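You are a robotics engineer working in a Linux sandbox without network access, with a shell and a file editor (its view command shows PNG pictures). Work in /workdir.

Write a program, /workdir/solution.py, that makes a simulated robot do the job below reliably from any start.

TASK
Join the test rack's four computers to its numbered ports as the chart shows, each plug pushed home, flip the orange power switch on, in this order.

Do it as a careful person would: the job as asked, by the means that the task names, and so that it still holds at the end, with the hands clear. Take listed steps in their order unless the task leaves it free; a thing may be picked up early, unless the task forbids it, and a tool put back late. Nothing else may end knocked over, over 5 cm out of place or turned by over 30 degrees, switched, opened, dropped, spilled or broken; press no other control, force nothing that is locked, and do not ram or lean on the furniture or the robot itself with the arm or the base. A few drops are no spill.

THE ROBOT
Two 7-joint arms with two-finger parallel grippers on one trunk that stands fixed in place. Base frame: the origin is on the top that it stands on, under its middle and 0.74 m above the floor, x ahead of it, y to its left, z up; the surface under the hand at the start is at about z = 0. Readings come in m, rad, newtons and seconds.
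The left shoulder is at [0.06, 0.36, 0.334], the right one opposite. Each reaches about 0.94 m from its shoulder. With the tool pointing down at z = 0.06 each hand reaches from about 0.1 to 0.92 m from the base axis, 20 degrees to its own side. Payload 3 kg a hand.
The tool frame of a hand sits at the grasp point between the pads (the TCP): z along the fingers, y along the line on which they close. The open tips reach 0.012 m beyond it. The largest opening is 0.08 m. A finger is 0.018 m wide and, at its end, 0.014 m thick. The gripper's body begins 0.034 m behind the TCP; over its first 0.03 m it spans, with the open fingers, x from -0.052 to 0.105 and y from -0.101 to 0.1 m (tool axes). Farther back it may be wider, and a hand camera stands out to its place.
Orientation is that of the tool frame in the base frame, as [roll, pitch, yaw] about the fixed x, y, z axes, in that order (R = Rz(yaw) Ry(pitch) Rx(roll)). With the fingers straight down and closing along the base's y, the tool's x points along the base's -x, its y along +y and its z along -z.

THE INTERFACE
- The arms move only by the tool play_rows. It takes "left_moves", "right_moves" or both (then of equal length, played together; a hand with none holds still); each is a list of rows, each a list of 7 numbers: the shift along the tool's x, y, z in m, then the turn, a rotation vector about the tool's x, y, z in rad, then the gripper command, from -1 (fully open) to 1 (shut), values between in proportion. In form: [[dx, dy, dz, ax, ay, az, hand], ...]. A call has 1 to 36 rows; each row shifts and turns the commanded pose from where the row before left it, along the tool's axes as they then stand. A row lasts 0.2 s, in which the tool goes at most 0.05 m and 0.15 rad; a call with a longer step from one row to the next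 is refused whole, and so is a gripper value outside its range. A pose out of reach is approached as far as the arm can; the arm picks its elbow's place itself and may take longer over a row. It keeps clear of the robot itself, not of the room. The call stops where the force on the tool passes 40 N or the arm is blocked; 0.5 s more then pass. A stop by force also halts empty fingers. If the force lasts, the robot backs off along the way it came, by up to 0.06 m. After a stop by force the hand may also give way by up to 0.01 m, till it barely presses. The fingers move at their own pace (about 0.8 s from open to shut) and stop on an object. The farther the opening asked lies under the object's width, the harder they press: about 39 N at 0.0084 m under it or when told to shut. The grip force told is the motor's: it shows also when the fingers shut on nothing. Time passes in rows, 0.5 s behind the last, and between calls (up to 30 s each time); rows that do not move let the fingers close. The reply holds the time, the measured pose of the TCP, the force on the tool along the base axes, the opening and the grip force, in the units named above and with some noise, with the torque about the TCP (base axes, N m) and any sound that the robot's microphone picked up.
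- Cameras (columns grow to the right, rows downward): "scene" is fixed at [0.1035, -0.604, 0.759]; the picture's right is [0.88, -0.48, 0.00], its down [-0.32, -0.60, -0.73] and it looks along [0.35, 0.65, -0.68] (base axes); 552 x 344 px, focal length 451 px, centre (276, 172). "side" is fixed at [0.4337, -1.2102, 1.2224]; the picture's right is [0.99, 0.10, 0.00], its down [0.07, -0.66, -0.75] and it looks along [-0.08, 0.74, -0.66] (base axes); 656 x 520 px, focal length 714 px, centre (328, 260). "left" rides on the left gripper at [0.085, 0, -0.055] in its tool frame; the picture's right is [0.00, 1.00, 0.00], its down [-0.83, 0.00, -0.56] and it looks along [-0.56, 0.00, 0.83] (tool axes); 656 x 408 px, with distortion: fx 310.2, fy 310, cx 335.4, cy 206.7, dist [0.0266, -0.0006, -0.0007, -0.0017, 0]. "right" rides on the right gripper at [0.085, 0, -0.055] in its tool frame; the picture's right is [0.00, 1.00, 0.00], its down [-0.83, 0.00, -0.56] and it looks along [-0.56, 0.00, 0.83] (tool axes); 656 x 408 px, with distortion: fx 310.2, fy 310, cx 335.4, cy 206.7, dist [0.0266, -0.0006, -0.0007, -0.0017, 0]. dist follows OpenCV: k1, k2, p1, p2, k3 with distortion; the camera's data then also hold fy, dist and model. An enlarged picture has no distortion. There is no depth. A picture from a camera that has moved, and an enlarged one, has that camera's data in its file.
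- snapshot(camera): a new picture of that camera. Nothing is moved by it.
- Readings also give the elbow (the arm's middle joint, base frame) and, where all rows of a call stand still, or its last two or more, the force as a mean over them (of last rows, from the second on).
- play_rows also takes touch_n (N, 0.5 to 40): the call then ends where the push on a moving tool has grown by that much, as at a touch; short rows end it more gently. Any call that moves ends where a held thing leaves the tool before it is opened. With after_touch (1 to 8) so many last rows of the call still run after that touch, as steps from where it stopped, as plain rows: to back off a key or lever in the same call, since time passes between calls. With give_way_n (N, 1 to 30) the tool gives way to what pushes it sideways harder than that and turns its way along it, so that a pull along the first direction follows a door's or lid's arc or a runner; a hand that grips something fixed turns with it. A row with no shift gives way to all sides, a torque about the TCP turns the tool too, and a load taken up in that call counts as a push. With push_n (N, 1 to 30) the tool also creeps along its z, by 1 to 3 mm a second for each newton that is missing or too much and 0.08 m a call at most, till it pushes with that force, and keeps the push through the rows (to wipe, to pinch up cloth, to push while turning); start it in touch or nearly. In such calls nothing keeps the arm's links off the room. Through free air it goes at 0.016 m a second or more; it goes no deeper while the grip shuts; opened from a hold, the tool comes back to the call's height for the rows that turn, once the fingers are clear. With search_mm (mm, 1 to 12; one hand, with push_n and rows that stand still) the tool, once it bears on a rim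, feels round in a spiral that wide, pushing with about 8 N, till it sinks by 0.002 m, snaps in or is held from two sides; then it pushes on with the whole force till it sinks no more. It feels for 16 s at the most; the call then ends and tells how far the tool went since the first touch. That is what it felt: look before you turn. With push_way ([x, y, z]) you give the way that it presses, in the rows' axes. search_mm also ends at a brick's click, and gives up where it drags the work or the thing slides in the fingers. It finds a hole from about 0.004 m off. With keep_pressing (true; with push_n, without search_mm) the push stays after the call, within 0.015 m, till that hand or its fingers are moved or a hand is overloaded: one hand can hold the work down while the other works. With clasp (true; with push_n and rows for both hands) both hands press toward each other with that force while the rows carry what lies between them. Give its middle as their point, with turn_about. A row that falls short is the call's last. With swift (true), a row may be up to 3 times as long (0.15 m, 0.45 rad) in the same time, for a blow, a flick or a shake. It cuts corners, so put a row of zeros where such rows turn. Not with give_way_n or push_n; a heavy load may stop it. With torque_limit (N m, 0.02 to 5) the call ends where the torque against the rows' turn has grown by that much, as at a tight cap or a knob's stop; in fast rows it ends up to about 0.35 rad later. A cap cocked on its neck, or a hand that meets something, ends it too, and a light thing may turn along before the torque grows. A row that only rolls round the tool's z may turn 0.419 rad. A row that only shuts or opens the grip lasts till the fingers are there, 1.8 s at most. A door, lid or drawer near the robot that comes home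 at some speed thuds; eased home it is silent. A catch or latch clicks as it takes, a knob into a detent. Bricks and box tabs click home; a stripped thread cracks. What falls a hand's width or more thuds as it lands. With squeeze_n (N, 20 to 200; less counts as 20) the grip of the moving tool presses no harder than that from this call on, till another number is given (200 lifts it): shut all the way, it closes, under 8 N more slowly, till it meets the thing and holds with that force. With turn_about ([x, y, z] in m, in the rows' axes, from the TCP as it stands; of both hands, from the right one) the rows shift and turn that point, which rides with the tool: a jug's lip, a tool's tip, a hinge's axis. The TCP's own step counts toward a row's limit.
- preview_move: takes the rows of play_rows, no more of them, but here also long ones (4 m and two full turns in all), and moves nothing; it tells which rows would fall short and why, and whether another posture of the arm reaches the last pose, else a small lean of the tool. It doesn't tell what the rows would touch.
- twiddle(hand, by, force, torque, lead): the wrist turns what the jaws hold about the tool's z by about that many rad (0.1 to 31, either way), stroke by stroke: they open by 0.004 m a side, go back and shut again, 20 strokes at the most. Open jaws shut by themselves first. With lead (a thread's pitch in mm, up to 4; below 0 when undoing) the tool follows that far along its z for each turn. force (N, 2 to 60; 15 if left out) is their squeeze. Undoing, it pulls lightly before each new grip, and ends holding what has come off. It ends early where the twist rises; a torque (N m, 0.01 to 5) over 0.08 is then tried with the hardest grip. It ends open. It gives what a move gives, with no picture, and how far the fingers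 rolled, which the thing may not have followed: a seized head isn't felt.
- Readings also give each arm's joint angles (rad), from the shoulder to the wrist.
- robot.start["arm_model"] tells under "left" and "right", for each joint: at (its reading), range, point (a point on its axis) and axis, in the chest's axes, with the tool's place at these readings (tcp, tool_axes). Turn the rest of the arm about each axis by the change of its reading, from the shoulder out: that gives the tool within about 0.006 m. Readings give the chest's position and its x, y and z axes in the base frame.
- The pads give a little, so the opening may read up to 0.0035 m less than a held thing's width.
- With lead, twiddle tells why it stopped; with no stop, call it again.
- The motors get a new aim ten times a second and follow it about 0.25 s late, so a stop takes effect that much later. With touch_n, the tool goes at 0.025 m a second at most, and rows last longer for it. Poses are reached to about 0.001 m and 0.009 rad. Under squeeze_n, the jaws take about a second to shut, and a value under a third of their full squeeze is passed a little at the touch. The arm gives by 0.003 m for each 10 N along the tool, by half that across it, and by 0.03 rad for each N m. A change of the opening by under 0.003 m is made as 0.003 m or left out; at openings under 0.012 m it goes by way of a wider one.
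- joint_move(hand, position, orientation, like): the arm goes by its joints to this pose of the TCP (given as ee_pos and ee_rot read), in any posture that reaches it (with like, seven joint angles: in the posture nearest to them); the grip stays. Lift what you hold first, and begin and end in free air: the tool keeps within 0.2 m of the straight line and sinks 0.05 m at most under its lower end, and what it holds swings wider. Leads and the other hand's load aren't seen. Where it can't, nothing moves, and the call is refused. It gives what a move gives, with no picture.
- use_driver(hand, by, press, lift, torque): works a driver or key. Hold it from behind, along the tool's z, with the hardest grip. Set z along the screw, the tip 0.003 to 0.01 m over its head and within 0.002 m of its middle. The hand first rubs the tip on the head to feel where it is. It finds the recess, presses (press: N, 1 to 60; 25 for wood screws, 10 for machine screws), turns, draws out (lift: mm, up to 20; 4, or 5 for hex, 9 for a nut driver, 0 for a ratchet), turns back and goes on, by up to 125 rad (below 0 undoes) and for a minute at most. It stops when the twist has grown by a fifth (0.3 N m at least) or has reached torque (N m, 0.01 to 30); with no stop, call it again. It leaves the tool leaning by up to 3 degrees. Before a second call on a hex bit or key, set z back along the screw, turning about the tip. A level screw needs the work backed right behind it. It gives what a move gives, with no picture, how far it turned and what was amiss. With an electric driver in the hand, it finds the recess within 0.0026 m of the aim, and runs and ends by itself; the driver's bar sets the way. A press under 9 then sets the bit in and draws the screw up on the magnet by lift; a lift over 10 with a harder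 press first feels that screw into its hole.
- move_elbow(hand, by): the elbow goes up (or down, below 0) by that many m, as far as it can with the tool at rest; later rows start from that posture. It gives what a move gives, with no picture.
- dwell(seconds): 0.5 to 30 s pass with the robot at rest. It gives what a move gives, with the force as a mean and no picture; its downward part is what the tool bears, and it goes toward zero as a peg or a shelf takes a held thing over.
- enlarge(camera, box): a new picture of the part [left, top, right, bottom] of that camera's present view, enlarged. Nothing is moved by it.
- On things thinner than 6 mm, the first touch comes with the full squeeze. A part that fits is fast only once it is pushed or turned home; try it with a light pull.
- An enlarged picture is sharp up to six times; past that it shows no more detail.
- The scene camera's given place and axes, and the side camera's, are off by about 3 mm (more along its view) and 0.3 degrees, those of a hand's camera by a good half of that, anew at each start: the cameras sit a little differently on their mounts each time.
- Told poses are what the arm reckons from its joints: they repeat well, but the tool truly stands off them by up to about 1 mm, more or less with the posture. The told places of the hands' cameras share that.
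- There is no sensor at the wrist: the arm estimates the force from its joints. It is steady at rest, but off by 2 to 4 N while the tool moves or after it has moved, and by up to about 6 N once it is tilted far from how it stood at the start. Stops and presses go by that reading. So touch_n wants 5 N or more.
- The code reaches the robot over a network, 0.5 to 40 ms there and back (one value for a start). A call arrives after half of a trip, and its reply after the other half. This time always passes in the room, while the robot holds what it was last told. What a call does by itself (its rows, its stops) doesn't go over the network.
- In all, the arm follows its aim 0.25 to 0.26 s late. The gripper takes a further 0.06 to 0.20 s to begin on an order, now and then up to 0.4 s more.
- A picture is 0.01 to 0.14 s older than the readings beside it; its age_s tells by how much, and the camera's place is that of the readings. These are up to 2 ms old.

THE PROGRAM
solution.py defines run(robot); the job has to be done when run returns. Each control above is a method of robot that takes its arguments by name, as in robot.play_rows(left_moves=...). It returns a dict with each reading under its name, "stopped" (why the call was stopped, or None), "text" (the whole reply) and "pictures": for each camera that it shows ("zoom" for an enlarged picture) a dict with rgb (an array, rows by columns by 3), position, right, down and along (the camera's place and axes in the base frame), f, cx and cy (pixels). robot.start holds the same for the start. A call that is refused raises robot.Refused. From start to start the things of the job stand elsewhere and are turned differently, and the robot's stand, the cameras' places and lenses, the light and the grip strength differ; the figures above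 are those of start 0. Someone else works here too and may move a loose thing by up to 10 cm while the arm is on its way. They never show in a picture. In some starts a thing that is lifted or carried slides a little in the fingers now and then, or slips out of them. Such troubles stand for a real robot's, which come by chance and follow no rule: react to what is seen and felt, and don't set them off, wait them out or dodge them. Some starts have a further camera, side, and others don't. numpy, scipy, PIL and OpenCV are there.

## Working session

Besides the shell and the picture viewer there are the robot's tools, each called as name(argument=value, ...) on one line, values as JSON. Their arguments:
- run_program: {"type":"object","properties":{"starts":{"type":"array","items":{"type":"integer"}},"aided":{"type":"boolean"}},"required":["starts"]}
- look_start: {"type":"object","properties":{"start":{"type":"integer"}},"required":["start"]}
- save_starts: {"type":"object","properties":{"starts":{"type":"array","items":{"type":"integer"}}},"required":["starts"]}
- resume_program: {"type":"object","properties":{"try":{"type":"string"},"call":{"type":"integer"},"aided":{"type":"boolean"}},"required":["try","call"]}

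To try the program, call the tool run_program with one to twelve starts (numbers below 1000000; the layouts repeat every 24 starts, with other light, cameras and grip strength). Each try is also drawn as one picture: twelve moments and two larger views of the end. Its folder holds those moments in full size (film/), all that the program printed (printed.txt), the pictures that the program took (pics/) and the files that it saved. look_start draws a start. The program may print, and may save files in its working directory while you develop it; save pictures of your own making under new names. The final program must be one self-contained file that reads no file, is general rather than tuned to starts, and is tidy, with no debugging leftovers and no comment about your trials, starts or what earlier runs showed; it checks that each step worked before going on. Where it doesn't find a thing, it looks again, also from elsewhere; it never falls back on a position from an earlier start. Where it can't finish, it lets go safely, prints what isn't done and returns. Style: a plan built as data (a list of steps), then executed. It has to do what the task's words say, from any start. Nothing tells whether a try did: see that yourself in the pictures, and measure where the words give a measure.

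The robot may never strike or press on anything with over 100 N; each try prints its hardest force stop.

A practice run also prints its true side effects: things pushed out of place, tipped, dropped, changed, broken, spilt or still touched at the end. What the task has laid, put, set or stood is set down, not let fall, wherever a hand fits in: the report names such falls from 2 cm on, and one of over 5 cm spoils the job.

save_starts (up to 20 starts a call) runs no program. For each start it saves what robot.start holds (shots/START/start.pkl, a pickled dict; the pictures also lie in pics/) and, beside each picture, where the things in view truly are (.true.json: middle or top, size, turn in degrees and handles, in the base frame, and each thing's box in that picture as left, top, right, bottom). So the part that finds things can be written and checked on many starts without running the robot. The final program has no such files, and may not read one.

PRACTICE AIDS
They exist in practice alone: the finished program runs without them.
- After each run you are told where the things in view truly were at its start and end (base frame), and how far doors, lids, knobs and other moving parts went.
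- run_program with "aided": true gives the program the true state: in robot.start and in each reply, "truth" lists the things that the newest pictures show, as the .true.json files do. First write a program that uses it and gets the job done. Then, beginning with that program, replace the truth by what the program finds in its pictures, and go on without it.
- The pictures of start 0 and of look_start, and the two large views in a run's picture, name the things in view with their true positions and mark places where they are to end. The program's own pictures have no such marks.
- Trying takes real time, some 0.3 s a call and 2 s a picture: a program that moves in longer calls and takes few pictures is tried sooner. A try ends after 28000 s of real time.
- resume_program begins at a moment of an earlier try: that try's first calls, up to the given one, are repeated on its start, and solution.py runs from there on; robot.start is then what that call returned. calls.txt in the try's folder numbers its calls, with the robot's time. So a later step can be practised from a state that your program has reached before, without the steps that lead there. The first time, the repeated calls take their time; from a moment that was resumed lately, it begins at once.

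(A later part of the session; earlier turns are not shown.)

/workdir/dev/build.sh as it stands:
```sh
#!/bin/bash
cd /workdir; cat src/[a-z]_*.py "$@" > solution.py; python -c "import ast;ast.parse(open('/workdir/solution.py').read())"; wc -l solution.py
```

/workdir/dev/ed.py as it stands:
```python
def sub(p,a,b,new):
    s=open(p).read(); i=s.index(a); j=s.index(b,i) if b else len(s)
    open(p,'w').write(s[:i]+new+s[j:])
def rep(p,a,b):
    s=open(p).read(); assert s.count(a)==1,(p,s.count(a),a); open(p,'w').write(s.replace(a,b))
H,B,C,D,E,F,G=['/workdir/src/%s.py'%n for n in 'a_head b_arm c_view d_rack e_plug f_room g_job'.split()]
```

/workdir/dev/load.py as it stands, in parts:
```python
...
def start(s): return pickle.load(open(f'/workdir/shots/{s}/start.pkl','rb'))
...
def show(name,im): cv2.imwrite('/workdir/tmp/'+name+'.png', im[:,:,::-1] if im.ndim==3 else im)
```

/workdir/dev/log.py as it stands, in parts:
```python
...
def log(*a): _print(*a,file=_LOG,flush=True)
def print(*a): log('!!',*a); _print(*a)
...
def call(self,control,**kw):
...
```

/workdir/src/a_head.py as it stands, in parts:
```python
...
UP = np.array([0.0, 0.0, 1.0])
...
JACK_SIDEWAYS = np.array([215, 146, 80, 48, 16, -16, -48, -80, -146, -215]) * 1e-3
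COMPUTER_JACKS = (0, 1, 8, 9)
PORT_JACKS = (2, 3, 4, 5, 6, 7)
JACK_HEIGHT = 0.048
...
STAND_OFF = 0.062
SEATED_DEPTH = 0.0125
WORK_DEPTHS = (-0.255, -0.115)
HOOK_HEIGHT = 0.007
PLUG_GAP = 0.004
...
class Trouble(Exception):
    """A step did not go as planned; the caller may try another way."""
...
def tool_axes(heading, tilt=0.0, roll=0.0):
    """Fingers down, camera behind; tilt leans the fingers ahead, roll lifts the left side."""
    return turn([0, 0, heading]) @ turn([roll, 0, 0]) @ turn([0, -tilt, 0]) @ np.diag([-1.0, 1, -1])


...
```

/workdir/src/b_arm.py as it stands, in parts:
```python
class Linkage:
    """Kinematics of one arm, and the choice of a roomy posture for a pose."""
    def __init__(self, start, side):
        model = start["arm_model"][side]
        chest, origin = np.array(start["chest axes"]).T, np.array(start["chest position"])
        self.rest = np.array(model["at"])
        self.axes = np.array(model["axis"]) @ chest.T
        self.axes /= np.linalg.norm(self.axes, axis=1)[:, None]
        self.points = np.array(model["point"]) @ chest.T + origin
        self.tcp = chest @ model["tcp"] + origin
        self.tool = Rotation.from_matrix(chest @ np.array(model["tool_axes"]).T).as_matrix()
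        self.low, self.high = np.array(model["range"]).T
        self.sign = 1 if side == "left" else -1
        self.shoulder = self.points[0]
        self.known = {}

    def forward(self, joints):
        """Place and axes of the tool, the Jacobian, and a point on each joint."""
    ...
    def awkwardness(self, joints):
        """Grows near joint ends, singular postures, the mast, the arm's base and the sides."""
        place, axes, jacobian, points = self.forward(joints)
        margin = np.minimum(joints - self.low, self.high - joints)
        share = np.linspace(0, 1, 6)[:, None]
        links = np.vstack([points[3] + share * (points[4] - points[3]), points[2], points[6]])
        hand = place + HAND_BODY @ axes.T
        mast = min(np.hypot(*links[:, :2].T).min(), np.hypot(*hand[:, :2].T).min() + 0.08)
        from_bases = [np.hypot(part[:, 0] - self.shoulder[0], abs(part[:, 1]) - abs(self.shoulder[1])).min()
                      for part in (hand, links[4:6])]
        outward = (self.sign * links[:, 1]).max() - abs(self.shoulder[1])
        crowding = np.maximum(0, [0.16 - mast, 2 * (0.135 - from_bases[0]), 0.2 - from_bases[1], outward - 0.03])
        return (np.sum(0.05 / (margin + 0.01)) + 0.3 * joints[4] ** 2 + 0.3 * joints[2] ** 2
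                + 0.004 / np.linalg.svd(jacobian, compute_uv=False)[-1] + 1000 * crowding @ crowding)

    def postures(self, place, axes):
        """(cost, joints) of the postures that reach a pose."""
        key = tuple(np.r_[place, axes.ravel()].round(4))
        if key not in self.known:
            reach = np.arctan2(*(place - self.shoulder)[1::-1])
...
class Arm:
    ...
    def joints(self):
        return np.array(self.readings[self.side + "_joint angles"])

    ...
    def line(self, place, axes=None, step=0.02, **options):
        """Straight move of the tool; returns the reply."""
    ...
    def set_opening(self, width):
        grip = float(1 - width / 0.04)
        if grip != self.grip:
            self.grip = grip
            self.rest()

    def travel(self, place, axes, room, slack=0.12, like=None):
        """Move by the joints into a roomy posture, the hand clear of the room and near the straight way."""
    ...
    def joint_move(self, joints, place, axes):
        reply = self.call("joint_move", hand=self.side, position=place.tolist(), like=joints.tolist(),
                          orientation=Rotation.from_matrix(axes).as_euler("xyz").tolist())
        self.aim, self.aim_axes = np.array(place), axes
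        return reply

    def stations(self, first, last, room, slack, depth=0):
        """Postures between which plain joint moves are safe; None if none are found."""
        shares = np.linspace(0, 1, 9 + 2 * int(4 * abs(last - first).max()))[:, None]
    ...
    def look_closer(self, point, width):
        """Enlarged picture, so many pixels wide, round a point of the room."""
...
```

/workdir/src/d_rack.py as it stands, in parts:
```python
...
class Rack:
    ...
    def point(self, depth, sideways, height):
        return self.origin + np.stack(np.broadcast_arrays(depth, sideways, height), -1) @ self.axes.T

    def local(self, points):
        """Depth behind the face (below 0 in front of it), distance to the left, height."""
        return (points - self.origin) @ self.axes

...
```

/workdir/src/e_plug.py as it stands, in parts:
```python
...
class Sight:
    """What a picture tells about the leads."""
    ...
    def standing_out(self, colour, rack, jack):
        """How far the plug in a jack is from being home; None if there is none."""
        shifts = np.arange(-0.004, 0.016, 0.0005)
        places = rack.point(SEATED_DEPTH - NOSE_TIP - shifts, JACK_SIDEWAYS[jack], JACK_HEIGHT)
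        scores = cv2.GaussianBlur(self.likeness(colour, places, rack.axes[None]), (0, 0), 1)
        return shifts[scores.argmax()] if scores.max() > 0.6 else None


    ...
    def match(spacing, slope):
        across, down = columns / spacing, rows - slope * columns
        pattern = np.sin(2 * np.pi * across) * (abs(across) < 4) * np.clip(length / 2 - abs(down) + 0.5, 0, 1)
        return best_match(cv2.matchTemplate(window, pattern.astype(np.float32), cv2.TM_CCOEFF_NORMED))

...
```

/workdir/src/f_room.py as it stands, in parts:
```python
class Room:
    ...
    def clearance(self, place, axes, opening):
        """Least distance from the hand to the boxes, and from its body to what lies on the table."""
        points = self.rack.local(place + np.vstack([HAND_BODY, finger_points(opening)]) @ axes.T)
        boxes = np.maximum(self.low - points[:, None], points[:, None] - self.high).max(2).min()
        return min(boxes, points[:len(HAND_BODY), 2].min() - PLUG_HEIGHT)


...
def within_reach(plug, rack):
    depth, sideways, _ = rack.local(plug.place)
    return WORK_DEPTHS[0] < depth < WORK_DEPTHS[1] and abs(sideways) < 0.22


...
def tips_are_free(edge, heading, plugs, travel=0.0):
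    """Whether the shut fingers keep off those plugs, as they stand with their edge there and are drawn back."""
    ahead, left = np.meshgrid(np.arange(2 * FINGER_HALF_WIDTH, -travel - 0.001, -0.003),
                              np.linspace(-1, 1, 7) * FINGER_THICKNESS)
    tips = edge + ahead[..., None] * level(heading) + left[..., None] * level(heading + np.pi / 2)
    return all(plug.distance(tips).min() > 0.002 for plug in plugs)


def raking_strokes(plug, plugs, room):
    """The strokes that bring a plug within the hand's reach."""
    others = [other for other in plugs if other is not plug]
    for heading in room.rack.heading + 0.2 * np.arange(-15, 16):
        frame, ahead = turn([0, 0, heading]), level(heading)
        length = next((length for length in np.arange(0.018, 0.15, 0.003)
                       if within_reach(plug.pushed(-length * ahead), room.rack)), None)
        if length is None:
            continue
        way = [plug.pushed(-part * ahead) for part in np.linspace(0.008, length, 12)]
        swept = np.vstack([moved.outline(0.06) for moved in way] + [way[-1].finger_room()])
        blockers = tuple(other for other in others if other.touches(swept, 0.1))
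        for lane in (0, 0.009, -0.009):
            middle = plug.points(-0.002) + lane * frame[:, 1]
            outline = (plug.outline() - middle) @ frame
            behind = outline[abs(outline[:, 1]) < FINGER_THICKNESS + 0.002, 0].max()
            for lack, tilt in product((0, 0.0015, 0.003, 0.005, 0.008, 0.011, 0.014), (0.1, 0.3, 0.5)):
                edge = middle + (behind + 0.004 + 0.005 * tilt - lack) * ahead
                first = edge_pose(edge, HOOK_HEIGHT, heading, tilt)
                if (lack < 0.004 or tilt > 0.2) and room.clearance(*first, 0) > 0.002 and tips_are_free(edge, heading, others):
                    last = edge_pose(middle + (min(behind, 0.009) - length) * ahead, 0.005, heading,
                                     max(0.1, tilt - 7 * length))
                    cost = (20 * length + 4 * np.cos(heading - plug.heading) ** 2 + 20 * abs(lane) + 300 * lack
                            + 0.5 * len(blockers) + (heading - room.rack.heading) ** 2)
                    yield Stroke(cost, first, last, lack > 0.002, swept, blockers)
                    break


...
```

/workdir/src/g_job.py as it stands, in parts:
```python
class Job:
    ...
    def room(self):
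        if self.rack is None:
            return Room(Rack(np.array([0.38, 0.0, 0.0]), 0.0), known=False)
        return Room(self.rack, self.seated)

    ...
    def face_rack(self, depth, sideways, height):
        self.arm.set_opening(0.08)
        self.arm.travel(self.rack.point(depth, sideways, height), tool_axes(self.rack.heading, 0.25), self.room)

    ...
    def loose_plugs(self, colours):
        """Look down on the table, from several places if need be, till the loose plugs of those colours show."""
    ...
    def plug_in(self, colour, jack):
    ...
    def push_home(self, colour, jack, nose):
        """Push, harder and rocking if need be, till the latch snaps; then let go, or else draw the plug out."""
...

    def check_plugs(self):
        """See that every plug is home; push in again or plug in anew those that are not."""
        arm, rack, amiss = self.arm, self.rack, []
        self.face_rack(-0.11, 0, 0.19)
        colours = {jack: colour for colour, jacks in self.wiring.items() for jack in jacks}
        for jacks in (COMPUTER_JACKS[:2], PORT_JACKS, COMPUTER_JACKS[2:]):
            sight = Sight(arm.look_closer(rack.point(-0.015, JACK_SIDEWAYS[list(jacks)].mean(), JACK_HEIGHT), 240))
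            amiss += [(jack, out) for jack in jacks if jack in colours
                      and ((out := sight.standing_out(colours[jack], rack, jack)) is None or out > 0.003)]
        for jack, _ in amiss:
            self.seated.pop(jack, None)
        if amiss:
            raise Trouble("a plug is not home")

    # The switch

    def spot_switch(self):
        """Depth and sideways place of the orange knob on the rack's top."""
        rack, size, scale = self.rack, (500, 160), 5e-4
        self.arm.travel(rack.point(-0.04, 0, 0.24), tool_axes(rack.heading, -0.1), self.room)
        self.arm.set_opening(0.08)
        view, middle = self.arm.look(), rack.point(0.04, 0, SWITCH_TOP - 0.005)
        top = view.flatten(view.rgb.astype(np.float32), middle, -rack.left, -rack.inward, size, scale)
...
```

View /workdir/tmp/m.png

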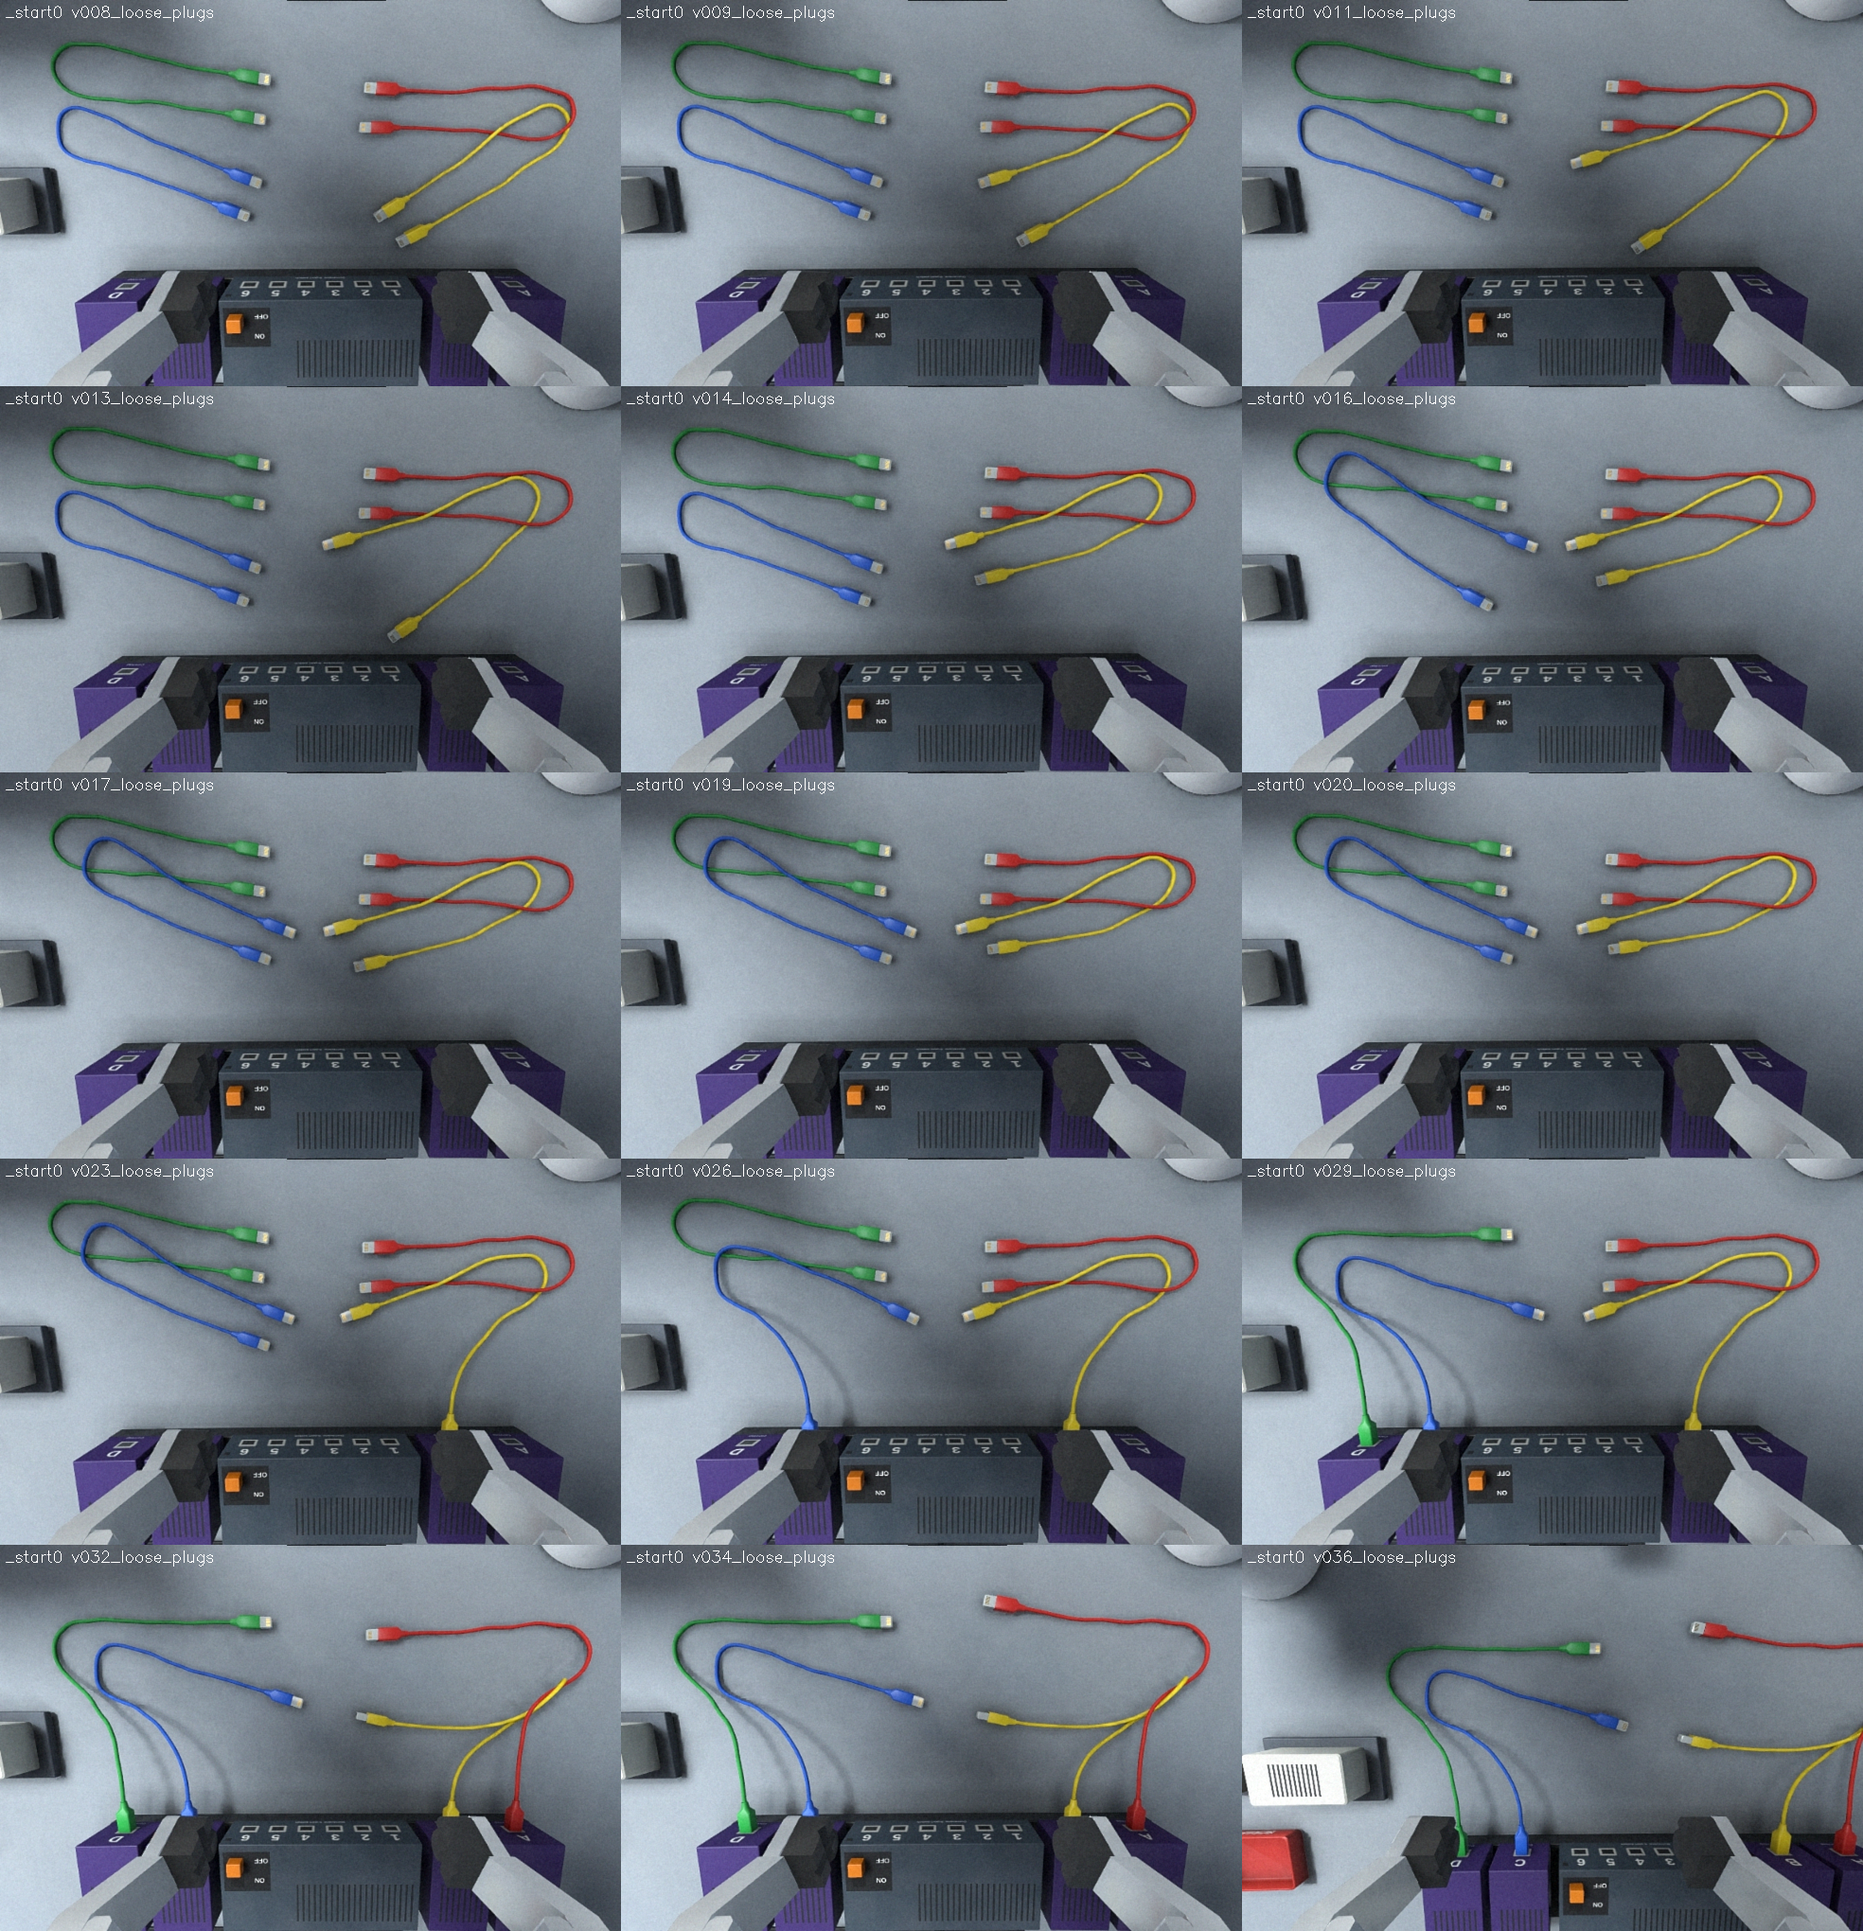

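```bash
cd /workdir && grep -h REFUSED runs/017*/log.txt runs/018*/log.txt | cut -c1-330; cat dev/t_flow.py | head -120
```

```text
  REFUSED r joint_move was refused: it found no way there; nothing moved [ 0.115 -0.071  0.074] [-0.32  0.27  1.35  2.95 -1.2   0.25  0.49]
  REFUSED r joint_move was refused: it found no way there; nothing moved [ 0.115 -0.071  0.074] [-0.25  0.13  1.35  2.99 -0.9   0.13  0.28]
  REFUSED r joint_move was refused: it found no way there; nothing moved [ 0.115 -0.071  0.074] [-0.29  0.07  1.48  3.03 -0.6   0.08  0.07]
  REFUSED r joint_move was refused: it found no way there; nothing moved [ 0.116 -0.071  0.074] [-0.33  0.28  1.35  2.95 -1.2   0.25  0.47]
  REFUSED r joint_move was refused: it found no way there; nothing moved [ 0.116 -0.071  0.074] [-0.25  0.13  1.35  2.99 -0.9   0.13  0.26]
  REFUSED r joint_move was refused: it found no way there; nothing moved [ 0.116 -0.071  0.074] [-0.3   0.07  1.48  3.03 -0.6   0.08  0.05]
  REFUSED r joint_move was refused: it found no way there; nothing moved [ 0.222 -0.113  0.074] [-0.66  0.16  1.36  2.99 -0.9   0.15 -0.12]
  REFUSED r joint_move was refused: it found no way there; nothing moved [ 0.24  -0.11   0.074] [-0.63  0.21  1.29  2.94 -0.9   0.2  -0.4 ]
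  REFUSED r joint_move was refused: it found no way there; nothing moved [ 0.24  -0.11   0.074] [-0.57  0.13  1.3   2.98 -0.6   0.13 -0.61]
"""offline flow test: ideal kinematics, stubbed perception"""
__name__='x'
exec(open('/workdir/dev/layouts.py').read())
import traceback
W={'yellow': (1, 2), 'blue': (8, 7), 'green': (9, 4),'red': (0, 6)}
VERB='-v' in sys.argv
class Fake:
    class Refused(Exception): pass
    def __init__(s,n):
        s.start=start(n); s.r={k:v for k,v in s.start.items() if k not in('pictures','truth')}; s.r['text']=''; s.r['stopped']=None; s.calls=0; s.K={a:Linkage(s.start,a) for a in('left','right')}; s.worst=0
    def set(s,side,p,R,j=None):
        s.r[side+'_ee_pos']=list(p); s.r[side+'_ee_rot']=list(Rotation.from_matrix(R).as_euler('xyz'))
        if j is None:
            j=s.K[side].solve(np.array(s.r[side+'_joint angles']),p,R)
            if j is None: print('   !! line unreachable',side,p); j=s.r[side+'_joint angles']
        s.r[side+'_joint angles']=list(j)
    def joint_move(s,hand,position,orientation,like):
        s.calls+=1; s.set(hand,np.array(position),Rotation.from_euler('xyz',orientation).as_matrix(),like); return dict(s.r,text='')
    def play_rows(s,left_moves=None,right_moves=None,**o):
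        s.calls+=1; side='left' if left_moves else 'right'; rows=left_moves or right_moves
        p=np.array(s.r[side+'_ee_pos']); R=Rotation.from_euler('xyz',s.r[side+'_ee_rot']).as_matrix()
        assert len(rows)<=36
        for r in rows:
            assert np.linalg.norm(r[:3])<=.05 and np.linalg.norm(r[3:6])<=.15 and abs(r[6])<=1,r
            p=p+R@r[:3]; R=R@turn(r[3:6])
        if 'search_mm' in o: p=p+R@np.array(o['push_way'])*0.0085
        s.set(side,p,R); s.r[side+'_width']=max(0.013 if s.job.set_down_at is not None else 0,(1-rows[-1][6])*.04)
        return dict(s.r,text='snap' if 'search_mm' in o else '')
def run_one(s):
    rack,P=layout(s); F=Fake(s); job=Job(F); F.job=job; ev=[]
    class S:
        def __init__(self,v=None): pass
        def cover(self,pts): return np.zeros(len(pts))
        def plugs(self,*a): return P
    globals()['Sight']=S; globals()['held_plug']=lambda v,c,m,a:(m,a)
    Arm.look=lambda self:None; Arm.look_closer=lambda self,*a:None
    def loose(colours):
        job.arm.travel(job.rack.point(-0.1,0, 0.27), tool_axes(job.rack.heading, -0.42), job.room); job.arm.set_opening(0.08); job.sight=S()
        return sorted(P,key=lambda p:-p.place[0])
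    job.loose_plugs=loose
    take=job.take; cur=[None]
    def take2(plug,*a):
        cur[0]=plug; g=a[-1]; take(plug,*a); cur.append(job.set_down_at[0]); ev.append('%s%s%s'%(plug.colour[0],'L'*(job.arm.side=='left'),'r'*g.camera_ahead))
        if VERB: print('  take',plug.colour,rack.local(plug.place),np.degrees(plug.heading).round(),job.arm.side,g)
    job.take=take2
    lg=job.let_go
    def lg2():
        if job.set_down_at is not None: cur[0].place=cur[0].place+(job.set_down_at[0]-cur[-1])*[1,1,0]; ev[-1]='('+ev[-1]+')'
        lg()
    job.let_go=lg2
    rel=job.release
    def rel2(): P.remove(cur[0]); rel()
    job.release=rel2
    db=job.draw_back
    def db2(st,post):
        db(st,post); tip=st.first[0]+st.first[1]@[0,0,.012]; d=(st.last[0]-st.first[0])*[1,1,0]; u=d/np.linalg.norm(d)
        p=min(P,key=lambda p:p.distance(tip+0.018*u))
        if st.swept is None: q=p.shifted(0.04*u)
        elif st.on_top: q=p.pushed(0.012*u)
        else:
            q=next(q for l in np.arange(0.018,.2,.003) if within_reach(q:=p.pushed(l*u),rack))
        p.place,p.heading=q.place,q.heading; ev.append('[%s%s%s]'%(p.colour[0],'L'*(job.arm.side=='left'),'^'*st.on_top+'|'*(st.swept is None)+'!'*len(st.blockers)))
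        if VERB: print('  stroke',p.colour,rack.local(p.place),d,st.cost)
    job.draw_back=db2
    job.get_ready(); job.arm.travel(np.array([0.29, .05, 0.17]), tool_axes(0, 0.25), job.room); job.rack=rack; job.wiring=W
    for a in ((-0.1, 0.14, 0.125), (-0.1, -0.14, 0.125), (-0.14, 0, 0.2),(-0.125, 0, 0.17)): job.face_rack(*a)
    job.arm.travel(rack.point(-0.055, -.04,.45), tool_axes(rack.heading, 0.35), job.room)
    t=time.time(); und=execute(job,patching(job)[:-2])
    job.face_rack(-0.11, 0, 0.19); job.arm.travel(rack.point(-0.04, 0, 0.24), tool_axes(rack.heading, -0.1), job.room); job.park()
    print(s,'UNDONE' if und else 'ok',' '.join(ev),'calls',F.calls,'%.0fs'%(time.time()-t),flush=True)
ATTEMPTS=1
for s in [int(a) for a in sys.argv[1:] if a!='-v']:
    try: run_one(s)
    except Exception: print(s,traceback.format_exc()[-900:])
```

```bash
cd /workdir && dev/build.sh && cat dev/layouts.py dev/load.py && cat > tmp/t1.py <<'E'
__name__='x'
exec(open('/workdir/dev/layouts.py').read())
import glob,re
K={a[0]:Linkage(start(0),a) for a in('left','right')}
rows=[]
for f in glob.glob('/workdir/runs/01[78]*/log.txt'):
    for l in open(f):
        m=re.match(r'  \d+ ([rl]) joint .*\[(.*?)\]',l)
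        if m: rows.append((0,m[1],np.array(eval(m[2]))))
        m=re.match(r'  REFUSED ([rl]) .*\] \[(.*?)\]',l)
        if m: rows.append((1,m[1],np.array(m[2].split(),float)))
out=[]
for ref,a,j in rows:
    k=K[a]; p,ax,J,pts=k.forward(j)
    if j[3]>2.7 or ref:
        d=[np.hypot(*(q-k.shoulder)[:2]) for q in (pts[4],pts[6],p)]
        out.append((d[0],ref,a,j,p.round(3),np.round(d,3),pts[4].round(2),pts[3].round(2),round(k.awkwardness(j),2)))
for o in sorted(out,key=lambda o:o[0])[:45]: print(*o[1:])
print(K['r'].low,K['r'].high,K['r'].shoulder)
E
python tmp/t1.py
```

```text
1355 solution.py
exec(open('/workdir/dev/load.py').read())
LAY=pickle.load(open('/workdir/tmp/L.pkl','rb'))
def layout(s):
    T=LAY[s]; sw=[t for t in T if 'switch' in t[0]]
    sw=sw[0][1]; rack=Rack(np.array([sw[0]-0.021,sw[1]+0.0865,0]),0.0)
    return rack,[Plug(t[0].split()[0],np.array(t[1]),wrapped(np.radians(float(t[2])+90)),1) for t in T if 'plug' in t[0]]
COL={'red':(220,40,40),'yellow':(200,170,0),'green':(30,160,50),'blue':(40,80,220)}
def draw(rack,P,title='',k=850):
    im=np.full((int(0.30*k),int(0.6*k),3),235,np.uint8)
    px=lambda p:np.round(np.stack([(0.3-(p[...,1]-rack.origin[1]))*k,(0.43-p[...,0])*k],-1)).astype(np.int32)
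    cv2.line(im,px(rack.point(0,.25,0)),px(rack.point(0,-.25,0)),(0,0,0),2); cv2.line(im,px(rack.point(-.108,.3,0)),px(rack.point(-.108,-.3,0)),(180,180,180),1)
    for j in range(10): cv2.circle(im,px(rack.jack(j)),3,(90,0,120),-1)
    for y in (.36,-.36): cv2.circle(im,px(np.array([.06,y,0])),int(.33*k),(150,200,200),1)
    for p in P:
        cv2.fillPoly(im,[px(p.points([-.0175,-.01,.0105,.0105,-.01,-.0175],[.003,.007,.007,-.007,-.007,-.003]))],COL[p.colour])
        cv2.polylines(im,[px(p.points([.0105,.0235,.0235,.0105],[.006,.006,-.006,-.006]))],True,(90,90,90))
        cv2.polylines(im,[px(p.points([-.0175,-.1]))],False,COL[p.colour],2)
    cv2.putText(im,title,(4,im.shape[0]-8),0,0.5,(0,0,0),1); im[-1]=0; im[:,-1]=0
    return im
if __name__=='__main__':
    ims=[draw(*layout(s),f'{s} yc={layout(s)[0].origin[1]:.3f} n={len(layout(s)[1])}',640) for s in range(24)]
    show('a',np.vstack([np.hstack(ims[i*4:i*4+4]) for i in range(6)]))
import pickle, glob, sys, time
import numpy as np
np.set_printoptions(precision=3, suppress=True, linewidth=170)
for f in sorted(glob.glob('/workdir/src/[a-z]_*.py')): exec(compile(open(f).read(), f, 'exec'))
def start(s): return pickle.load(open(f'/workdir/shots/{s}/start.pkl','rb'))
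def vload(f):
    d=pickle.load(open(f,'rb')); v=View.__new__(View)
    for k in ('rgb','place','axes','focal','centre','distortion'): setattr(v,k,d[k])
    return v,d
def show(name,im): cv2.imwrite('/workdir/tmp/'+name+'.png', im[:,:,::-1] if im.ndim==3 else im)
1 r [-0.29  0.07  1.48  3.03 -0.6   0.08  0.07] [ 0.113 -0.071  0.074] [0.207 0.289 0.294] [ 0.13 -0.17  0.28] [ 0.11 -0.29  0.65] 5.2
1 r [-0.3   0.07  1.48  3.03 -0.6   0.08  0.05] [ 0.116 -0.072  0.074] [0.207 0.289 0.294] [ 0.14 -0.17  0.28] [ 0.11 -0.29  0.65] 5.08
0 r [ 2.7  0.2 -1.4  3.   1.2  0.2 -1.6] [ 0.22  -0.138  0.07 ] [0.217 0.27  0.273] [ 0.13 -0.15  0.27] [ 0.03 -0.25  0.64] 2.82
0 r [-0.6  0.1  1.4  3.  -0.3  0.1 -0.8] [ 0.242 -0.108  0.076] [0.217 0.307 0.311] [ 0.21 -0.2   0.28] [ 0.14 -0.32  0.65] 2.26
0 r [ 0.7  0.   0.5  3.  -0.   0.1 -0.4] [ 0.174 -0.067  0.078] [0.218 0.311 0.315] [ 0.14 -0.16  0.28] [ 0.09 -0.28  0.65] 1.61
0 r [ 1.4 -0.   0.1  3.   0.6  0.2 -1.1] [ 0.106 -0.076  0.068] [0.218 0.291 0.287] [ 0.08 -0.14  0.28] [ 0.07 -0.28  0.65] 1.99
0 r [ 1.6 -0.  -0.4  3.   0.6  0.2 -1.1] [ 0.188 -0.103  0.068] [0.218 0.291 0.287] [ 0.14 -0.16  0.28] [ 0.09 -0.28  0.65] 1.64
0 r [ 2.3 -0.1 -1.2  3.   1.1  0.2 -1.5] [ 0.201 -0.118  0.073] [0.22  0.274 0.28 ] [ 0.16 -0.16  0.29] [ 0.12 -0.31  0.65] 2.47
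1 r [-0.66  0.16  1.36  2.99 -0.9   0.15 -0.12] [ 0.22  -0.115  0.073] [0.22  0.29  0.293] [ 0.22 -0.21  0.28] [ 0.16 -0.34  0.64] 2.13
1 r [-0.25  0.13  1.35  2.99 -0.9   0.13  0.28] [ 0.118 -0.07   0.074] [0.221 0.291 0.296] [ 0.15 -0.16  0.28] [ 0.14 -0.3   0.64] 2.59
1 r [-0.25  0.13  1.35  2.99 -0.9   0.13  0.26] [ 0.118 -0.07   0.074] [0.221 0.291 0.296] [ 0.15 -0.16  0.28] [ 0.14 -0.3   0.64] 2.59
0 r [ 0.3 -0.1  0.8  3.   0.6  0.3 -1.4] [ 0.218 -0.119  0.083] [0.221 0.293 0.288] [ 0.16 -0.16  0.3 ] [ 0.07 -0.3   0.65] 1.73
1 r [-0.57  0.13  1.3   2.98 -0.6   0.13 -0.61] [ 0.24  -0.11   0.074] [0.224 0.305 0.308] [ 0.22 -0.21  0.28] [ 0.16 -0.33  0.64] 1.81
0 r [ 0.9 -0.2 -0.1  3.  -0.9  0.2  1.6] [ 0.257 -0.099  0.128] [0.224 0.308 0.327] [ 0.22 -0.2   0.33] [ 0.08 -0.35  0.66] 2.33
1 r [-0.33  0.28  1.35  2.95 -1.2   0.25  0.47] [ 0.116 -0.072  0.074] [0.234 0.289 0.294] [ 0.17 -0.15  0.28] [ 0.19 -0.32  0.63] 2.22
1 r [-0.32  0.27  1.35  2.95 -1.2   0.25  0.49] [ 0.115 -0.072  0.073] [0.234 0.289 0.293] [ 0.17 -0.15  0.28] [ 0.18 -0.32  0.63] 2.27
1 r [-0.63  0.21  1.29  2.94 -0.9   0.2  -0.4 ] [ 0.241 -0.109  0.074] [0.237 0.306 0.309] [ 0.24 -0.21  0.28] [ 0.18 -0.35  0.64] 1.64
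0 r [ 0.5 -0.5  0.6  2.9  0.5  1.  -0.2] [ 0.182 -0.114  0.179] [0.248 0.299 0.275] [ 0.17 -0.14  0.4 ] [-0.04 -0.36  0.64] 2.64
0 r [ 1.2  0.1 -0.1  2.9  0.3  0.2 -1. ] [ 0.221 -0.079  0.06 ] [0.25  0.329 0.324] [ 0.17 -0.14  0.27] [ 0.11 -0.26  0.64] 0.64
0 r [ 0.3  0.1  0.2  2.9 -0.3  0.1  0.7] [ 0.35  -0.174  0.069] [0.25  0.34  0.345] [ 0.28 -0.24  0.27] [ 0.16 -0.31  0.64] 0.72
0 r [ 0.8  0.1  0.2  2.9  0.   0.1 -0.5] [ 0.243 -0.066  0.069] [0.25  0.342 0.347] [ 0.19 -0.15  0.27] [ 0.13 -0.27  0.64] 0.66
0 r [ 0.9  0.1  0.2  2.9  0.   0.1 -0.4] [ 0.213 -0.049  0.069] [0.25  0.342 0.347] [ 0.17 -0.14  0.27] [ 0.12 -0.26  0.64] 0.66
0 r [ 0.9  0.1  0.2  2.9 -0.   0.1 -0.3] [ 0.213 -0.049  0.069] [0.25  0.342 0.347] [ 0.17 -0.14  0.27] [ 0.12 -0.26  0.64] 0.66
0 r [ 0.9  0.1  0.2  2.9  0.   0.1 -0.4] [ 0.213 -0.049  0.069] [0.25  0.342 0.347] [ 0.17 -0.14  0.27] [ 0.12 -0.26  0.64] 0.66
0 r [ 0.9  0.1  0.2  2.9 -0.   0.1 -0.4] [ 0.213 -0.049  0.069] [0.25  0.342 0.347] [ 0.17 -0.14  0.27] [ 0.12 -0.26  0.64] 0.66
0 r [ 0.9  0.1  0.2  2.9 -0.   0.1 -0.3] [ 0.213 -0.049  0.069] [0.25  0.342 0.347] [ 0.17 -0.14  0.27] [ 0.12 -0.26  0.64] 0.66
0 r [ 0.8  0.1 -0.2  2.9 -0.1  0.1  0.7] [ 0.345 -0.163  0.069] [0.25  0.342 0.346] [ 0.27 -0.22  0.27] [ 0.15 -0.29  0.64] 0.68
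0 r [ 0.8  0.1  0.3  2.9 -0.   0.1 -0.3] [ 0.211 -0.047  0.07 ] [0.25  0.343 0.347] [ 0.17 -0.14  0.27] [ 0.12 -0.26  0.64] 0.68
0 r [ 0.8  0.1 -0.3  2.9 -0.1  0.1  0.6] [ 0.365 -0.194  0.07 ] [0.25  0.342 0.347] [ 0.28 -0.24  0.27] [ 0.15 -0.3   0.64] 0.69
0 r [ 0.9  0.1 -0.3  2.9 -0.   0.1  0.7] [ 0.351 -0.17   0.07 ] [0.25  0.343 0.347] [ 0.27 -0.22  0.27] [ 0.15 -0.29  0.64] 0.7
0 r [ 0.6  0.1  0.4  2.9  0.   0.1 -0.8] [ 0.24  -0.062  0.071] [0.25  0.343 0.348] [ 0.19 -0.15  0.27] [ 0.13 -0.27  0.64] 0.7
0 r [ 1.2  0.1 -0.5  2.9 -0.1  0.1  0.8] [ 0.33  -0.139  0.072] [0.25  0.343 0.349] [ 0.25 -0.2   0.27] [ 0.13 -0.28  0.64] 0.77
0 r [ 0.4  0.1  0.6  2.9  0.3  0.3 -0.8] [ 0.219 -0.097  0.058] [0.251 0.32  0.308] [ 0.19 -0.15  0.28] [ 0.13 -0.28  0.64] 0.71
0 r [ 0.   0.1  0.7  2.9 -0.3  0.2 -0.7] [ 0.293 -0.125  0.068] [0.251 0.334 0.331] [ 0.25 -0.2   0.28] [ 0.15 -0.31  0.64] 0.82
0 r [ 0.6  0.   0.8  2.9  0.6  0.2 -1. ] [ 0.144 -0.026  0.092] [0.254 0.338 0.344] [ 0.1  -0.11  0.3 ] [ 0.07 -0.28  0.65] 1.64
0 r [ 1.1  0.   0.3  2.9  0.6  0.2 -1.1] [ 0.144 -0.026  0.092] [0.254 0.338 0.344] [ 0.1  -0.11  0.3 ] [ 0.07 -0.28  0.65] 1.16
0 r [ 0.6  0.   0.3  2.9  0.   0.2 -0.9] [ 0.278 -0.085  0.094] [0.254 0.347 0.351] [ 0.22 -0.16  0.3 ] [ 0.11 -0.3   0.65] 0.63
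0 r [ 0.9  0.  -0.1  2.9 -0.   0.1  0.2] [ 0.318 -0.094  0.104] [0.254 0.357 0.371] [ 0.24 -0.18  0.3 ] [ 0.12 -0.3   0.65] 0.67
0 r [ 1.2  0.  -0.2  2.9  0.4  0.2 -1.1] [ 0.263 -0.077  0.093] [0.254 0.343 0.348] [ 0.2  -0.15  0.3 ] [ 0.1  -0.29  0.65] 0.68
0 r [ 1.2 -0.  -0.2  2.9  0.8  0.2 -1.4] [ 0.27  -0.093  0.09 ] [0.254 0.331 0.339] [ 0.2  -0.15  0.3 ] [ 0.1  -0.29  0.65] 0.84
0 r [ 0.8 -0.1 -0.2  2.9 -0.9  0.2  1.5] [ 0.332 -0.126  0.124] [0.257 0.34  0.359] [ 0.27 -0.21  0.32] [ 0.11 -0.34  0.66] 0.93
0 r [ 0.8 -0.1 -0.2  2.9 -0.9  0.2  1.5] [ 0.332 -0.126  0.124] [0.257 0.34  0.359] [ 0.27 -0.21  0.32] [ 0.11 -0.34  0.66] 0.93
0 r [ 2.1  0.5 -0.8  2.8  0.9 -0.2  0.5] [ 0.324 -0.069  0.08 ] [0.267 0.361 0.393] [ 0.15 -0.11  0.22] [ 0.01 -0.16  0.58] 1.12
0 r [ 2.   0.5 -0.9  2.8  0.6 -0.2  0.8] [ 0.371 -0.085  0.088] [0.271 0.381 0.415] [ 0.2  -0.13  0.23] [ 0.04 -0.15  0.59] 0.94
0 r [ 2.   0.5 -1.   2.8  0.4 -0.2  1. ] [ 0.392 -0.089  0.1  ] [0.275 0.392 0.429] [ 0.23 -0.14  0.24] [ 0.04 -0.16  0.59] 0.93
[-2.862 -1.728 -2.862  0.105 -2.862 -0.576 -3.648] [2.862 1.728 2.862 3.037 2.862 3.124 2.077] [ 0.06  -0.36   0.334]
```

```bash
cd /workdir && cat > tmp/p.py <<'E'
exec(open('/workdir/dev/ed.py').read())
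rep(B,"        self.known = {}\n\n","        self.known, self.refused = {}, []\n\n")
rep(B,'''the mast, the arm's base and the sides."""''','''the mast, the arm's base, the sides and refused postures."""''')
rep(B,'''                + 0.004 / np.linalg.svd(jacobian, compute_uv=False)[-1] + 1000 * crowding @ crowding)
''','''                + 0.004 / np.linalg.svd(jacobian, compute_uv=False)[-1] + 1000 * crowding @ crowding
                + sum(4 * np.exp(-4 * np.sum((joints - other)[:6] ** 2)) for other in self.refused))

    def avoid(self, joints):
        self.known, self.refused = {}, [*self.refused, joints]
''')
rep(B,'''        reply = self.call("joint_move", hand=self.side, position=place.tolist(), like=joints.tolist(),
                          orientation=Rotation.from_matrix(axes).as_euler("xyz").tolist())
''','''        try:
            reply = self.call("joint_move", hand=self.side, position=place.tolist(), like=joints.tolist(),
                              orientation=Rotation.from_matrix(axes).as_euler("xyz").tolist())
        except Trouble:
            self.linkage.avoid(joints)
            raise
''')
rep(F,"and abs(sideways) < 0.22\n","and abs(sideways) < 0.22 and np.hypot(*plug.place[:2]) > 0.16\n")
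rep(F,'''                if (lack < 0.004 or tilt > 0.2) and room.clearance(*first, 0) > 0.002 and tips_are_free(edge, heading, others):
''','''                if ((lack < 0.004 or tilt > 0.2) and room.clearance(*first, 0) > 0.002
                        and tips_are_free(edge, heading, others)):
''')
sub(G,"    def check_plugs(self):","    # The switch",'''    def gaps(self):
        """For each filled jack, how far its plug is from being home; None where it does not show."""
        arm, rack, gaps = self.arm, self.rack, dict.fromkeys(self.seated)
        for depth, sideways, height in ((-0.11, 0, 0.19), (-0.06, 0.08, 0.2), (-0.06, -0.08, 0.2)):
            self.face_rack(depth, sideways, height)
            for jacks in (COMPUTER_JACKS[:2], PORT_JACKS, COMPUTER_JACKS[2:]):
                doubtful = [jack for jack in jacks if jack in gaps and (gaps[jack] is None or gaps[jack] > HOME_GAP)]
                if doubtful:
                    middle = rack.point(-0.015, JACK_SIDEWAYS[list(jacks)].mean(), JACK_HEIGHT)
                    sight = Sight(arm.look_closer(middle, 240))
                    seen = {jack: sight.standing_out(self.seated[jack], rack, jack) for jack in doubtful}
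                    gaps.update({jack: gap for jack, gap in seen.items() if gap is not None})
            if all(gap is not None and gap <= HOME_GAP for gap in gaps.values()):
                break
        return gaps

    def check_plugs(self):
        """See that every plug is home; push in again or plug in anew those that are not."""
        for colour, jacks in self.wiring.items():
            for jack in jacks:
                if jack not in self.seated:
                    self.plug_in(colour, jack)
        for jack, gap in self.gaps().items():
            colour = self.seated[jack]
            if gap is None:
                del self.seated[jack]
                if any(plug.colour == colour and self.rack.local(plug.place)[0] < -0.03
                       for plug in self.loose_plugs([colour])):
                    raise Trouble(f"a {colour} plug has come out")
                self.seated[jack] = colour
            elif gap > HOME_GAP:
                self.push_again(colour, jack, gap)

    def push_again(self, colour, jack, gap):
        """Grip a plug that stands out of its jack, and push it home."""
        arm, rack = self.arm, self.rack
        nose = rack.point(SEATED_DEPTH - gap, JACK_SIDEWAYS[jack], JACK_HEIGHT)
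        place, axes = nose - 0.026 * rack.inward + 0.0105 * UP, tool_axes(rack.heading, 0.05)
        arm.set_opening(0.019)
        arm.travel(place + 0.03 * UP, axes, self.room)
        arm.line(place, step=0.003, touch_n=7)
        arm.set_opening(0)
        del self.seated[jack]
        arm.latched = False
        self.push_home(colour, jack, arm.axes.T @ (nose - arm.place))

''')
rep(H,"SEATED_DEPTH = 0.0125\n","SEATED_DEPTH = 0.0125\nHOME_GAP = 0.003\n")
E
python tmp/p.py && dev/build.sh dev/log.py && grep -n "standing_out" runs/018_start4/log.txt | head -8; grep -h "push_home\|first touch" runs/018_start4/log.txt | head -5 | cut -c1-300
```

```text
1460 solution.py
471:< standing_out -0.0015
472:< standing_out -0.0015
474:< standing_out -0.0020
475:< standing_out -0.0025
476:< standing_out -0.0025
477:< standing_out -0.0020
479:< standing_out -0.0005
480:< standing_out -0.0015
  285 r play_ 401.3 210.9 59.0 F -5 -1 -1 w13.2  STOP stopped in row 3 (right hand): it sank and bears again, or is held from two sides; the commanded pose is now t the right tool went since the first touch: [0.0096, -0.0005, 0.0004] heard: snap
  316 r play_ 401.4 -81.3 58.4 F -4 0 -1 w13.2  STOP stopped in row 3 (right hand): it sank and bears again, or is held from two sides; the commanded pose is now t the right tool went since the first touch: [0.0092, -0.0002, 0.0005] heard: snap
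  347 r play_ 398.2 -151.1 59.6 F -4 -0 -2 w13.2  STOP stopped in row 3 (right hand): it sank and bears again, or is held from two sides; the commanded pose is now t the right tool went since the first touch: [0.0062, -0.0001, 0.0008]
  353 r play_ 398.7 -151.3 59.7 F -4 -1 0 w13.2  STOP stopped in row 3 (right hand): it sank and bears again, or is held from two sides; the commanded pose is now t the right tool went since the first touch: [0.0006, -0.0002, 0.0003]
  374 r play_ 402.4 -151.5 59.8 F -10 2 0 w13.2   the right tool went since the first touch: [-0.0001, 0.0001, 0.0]
```

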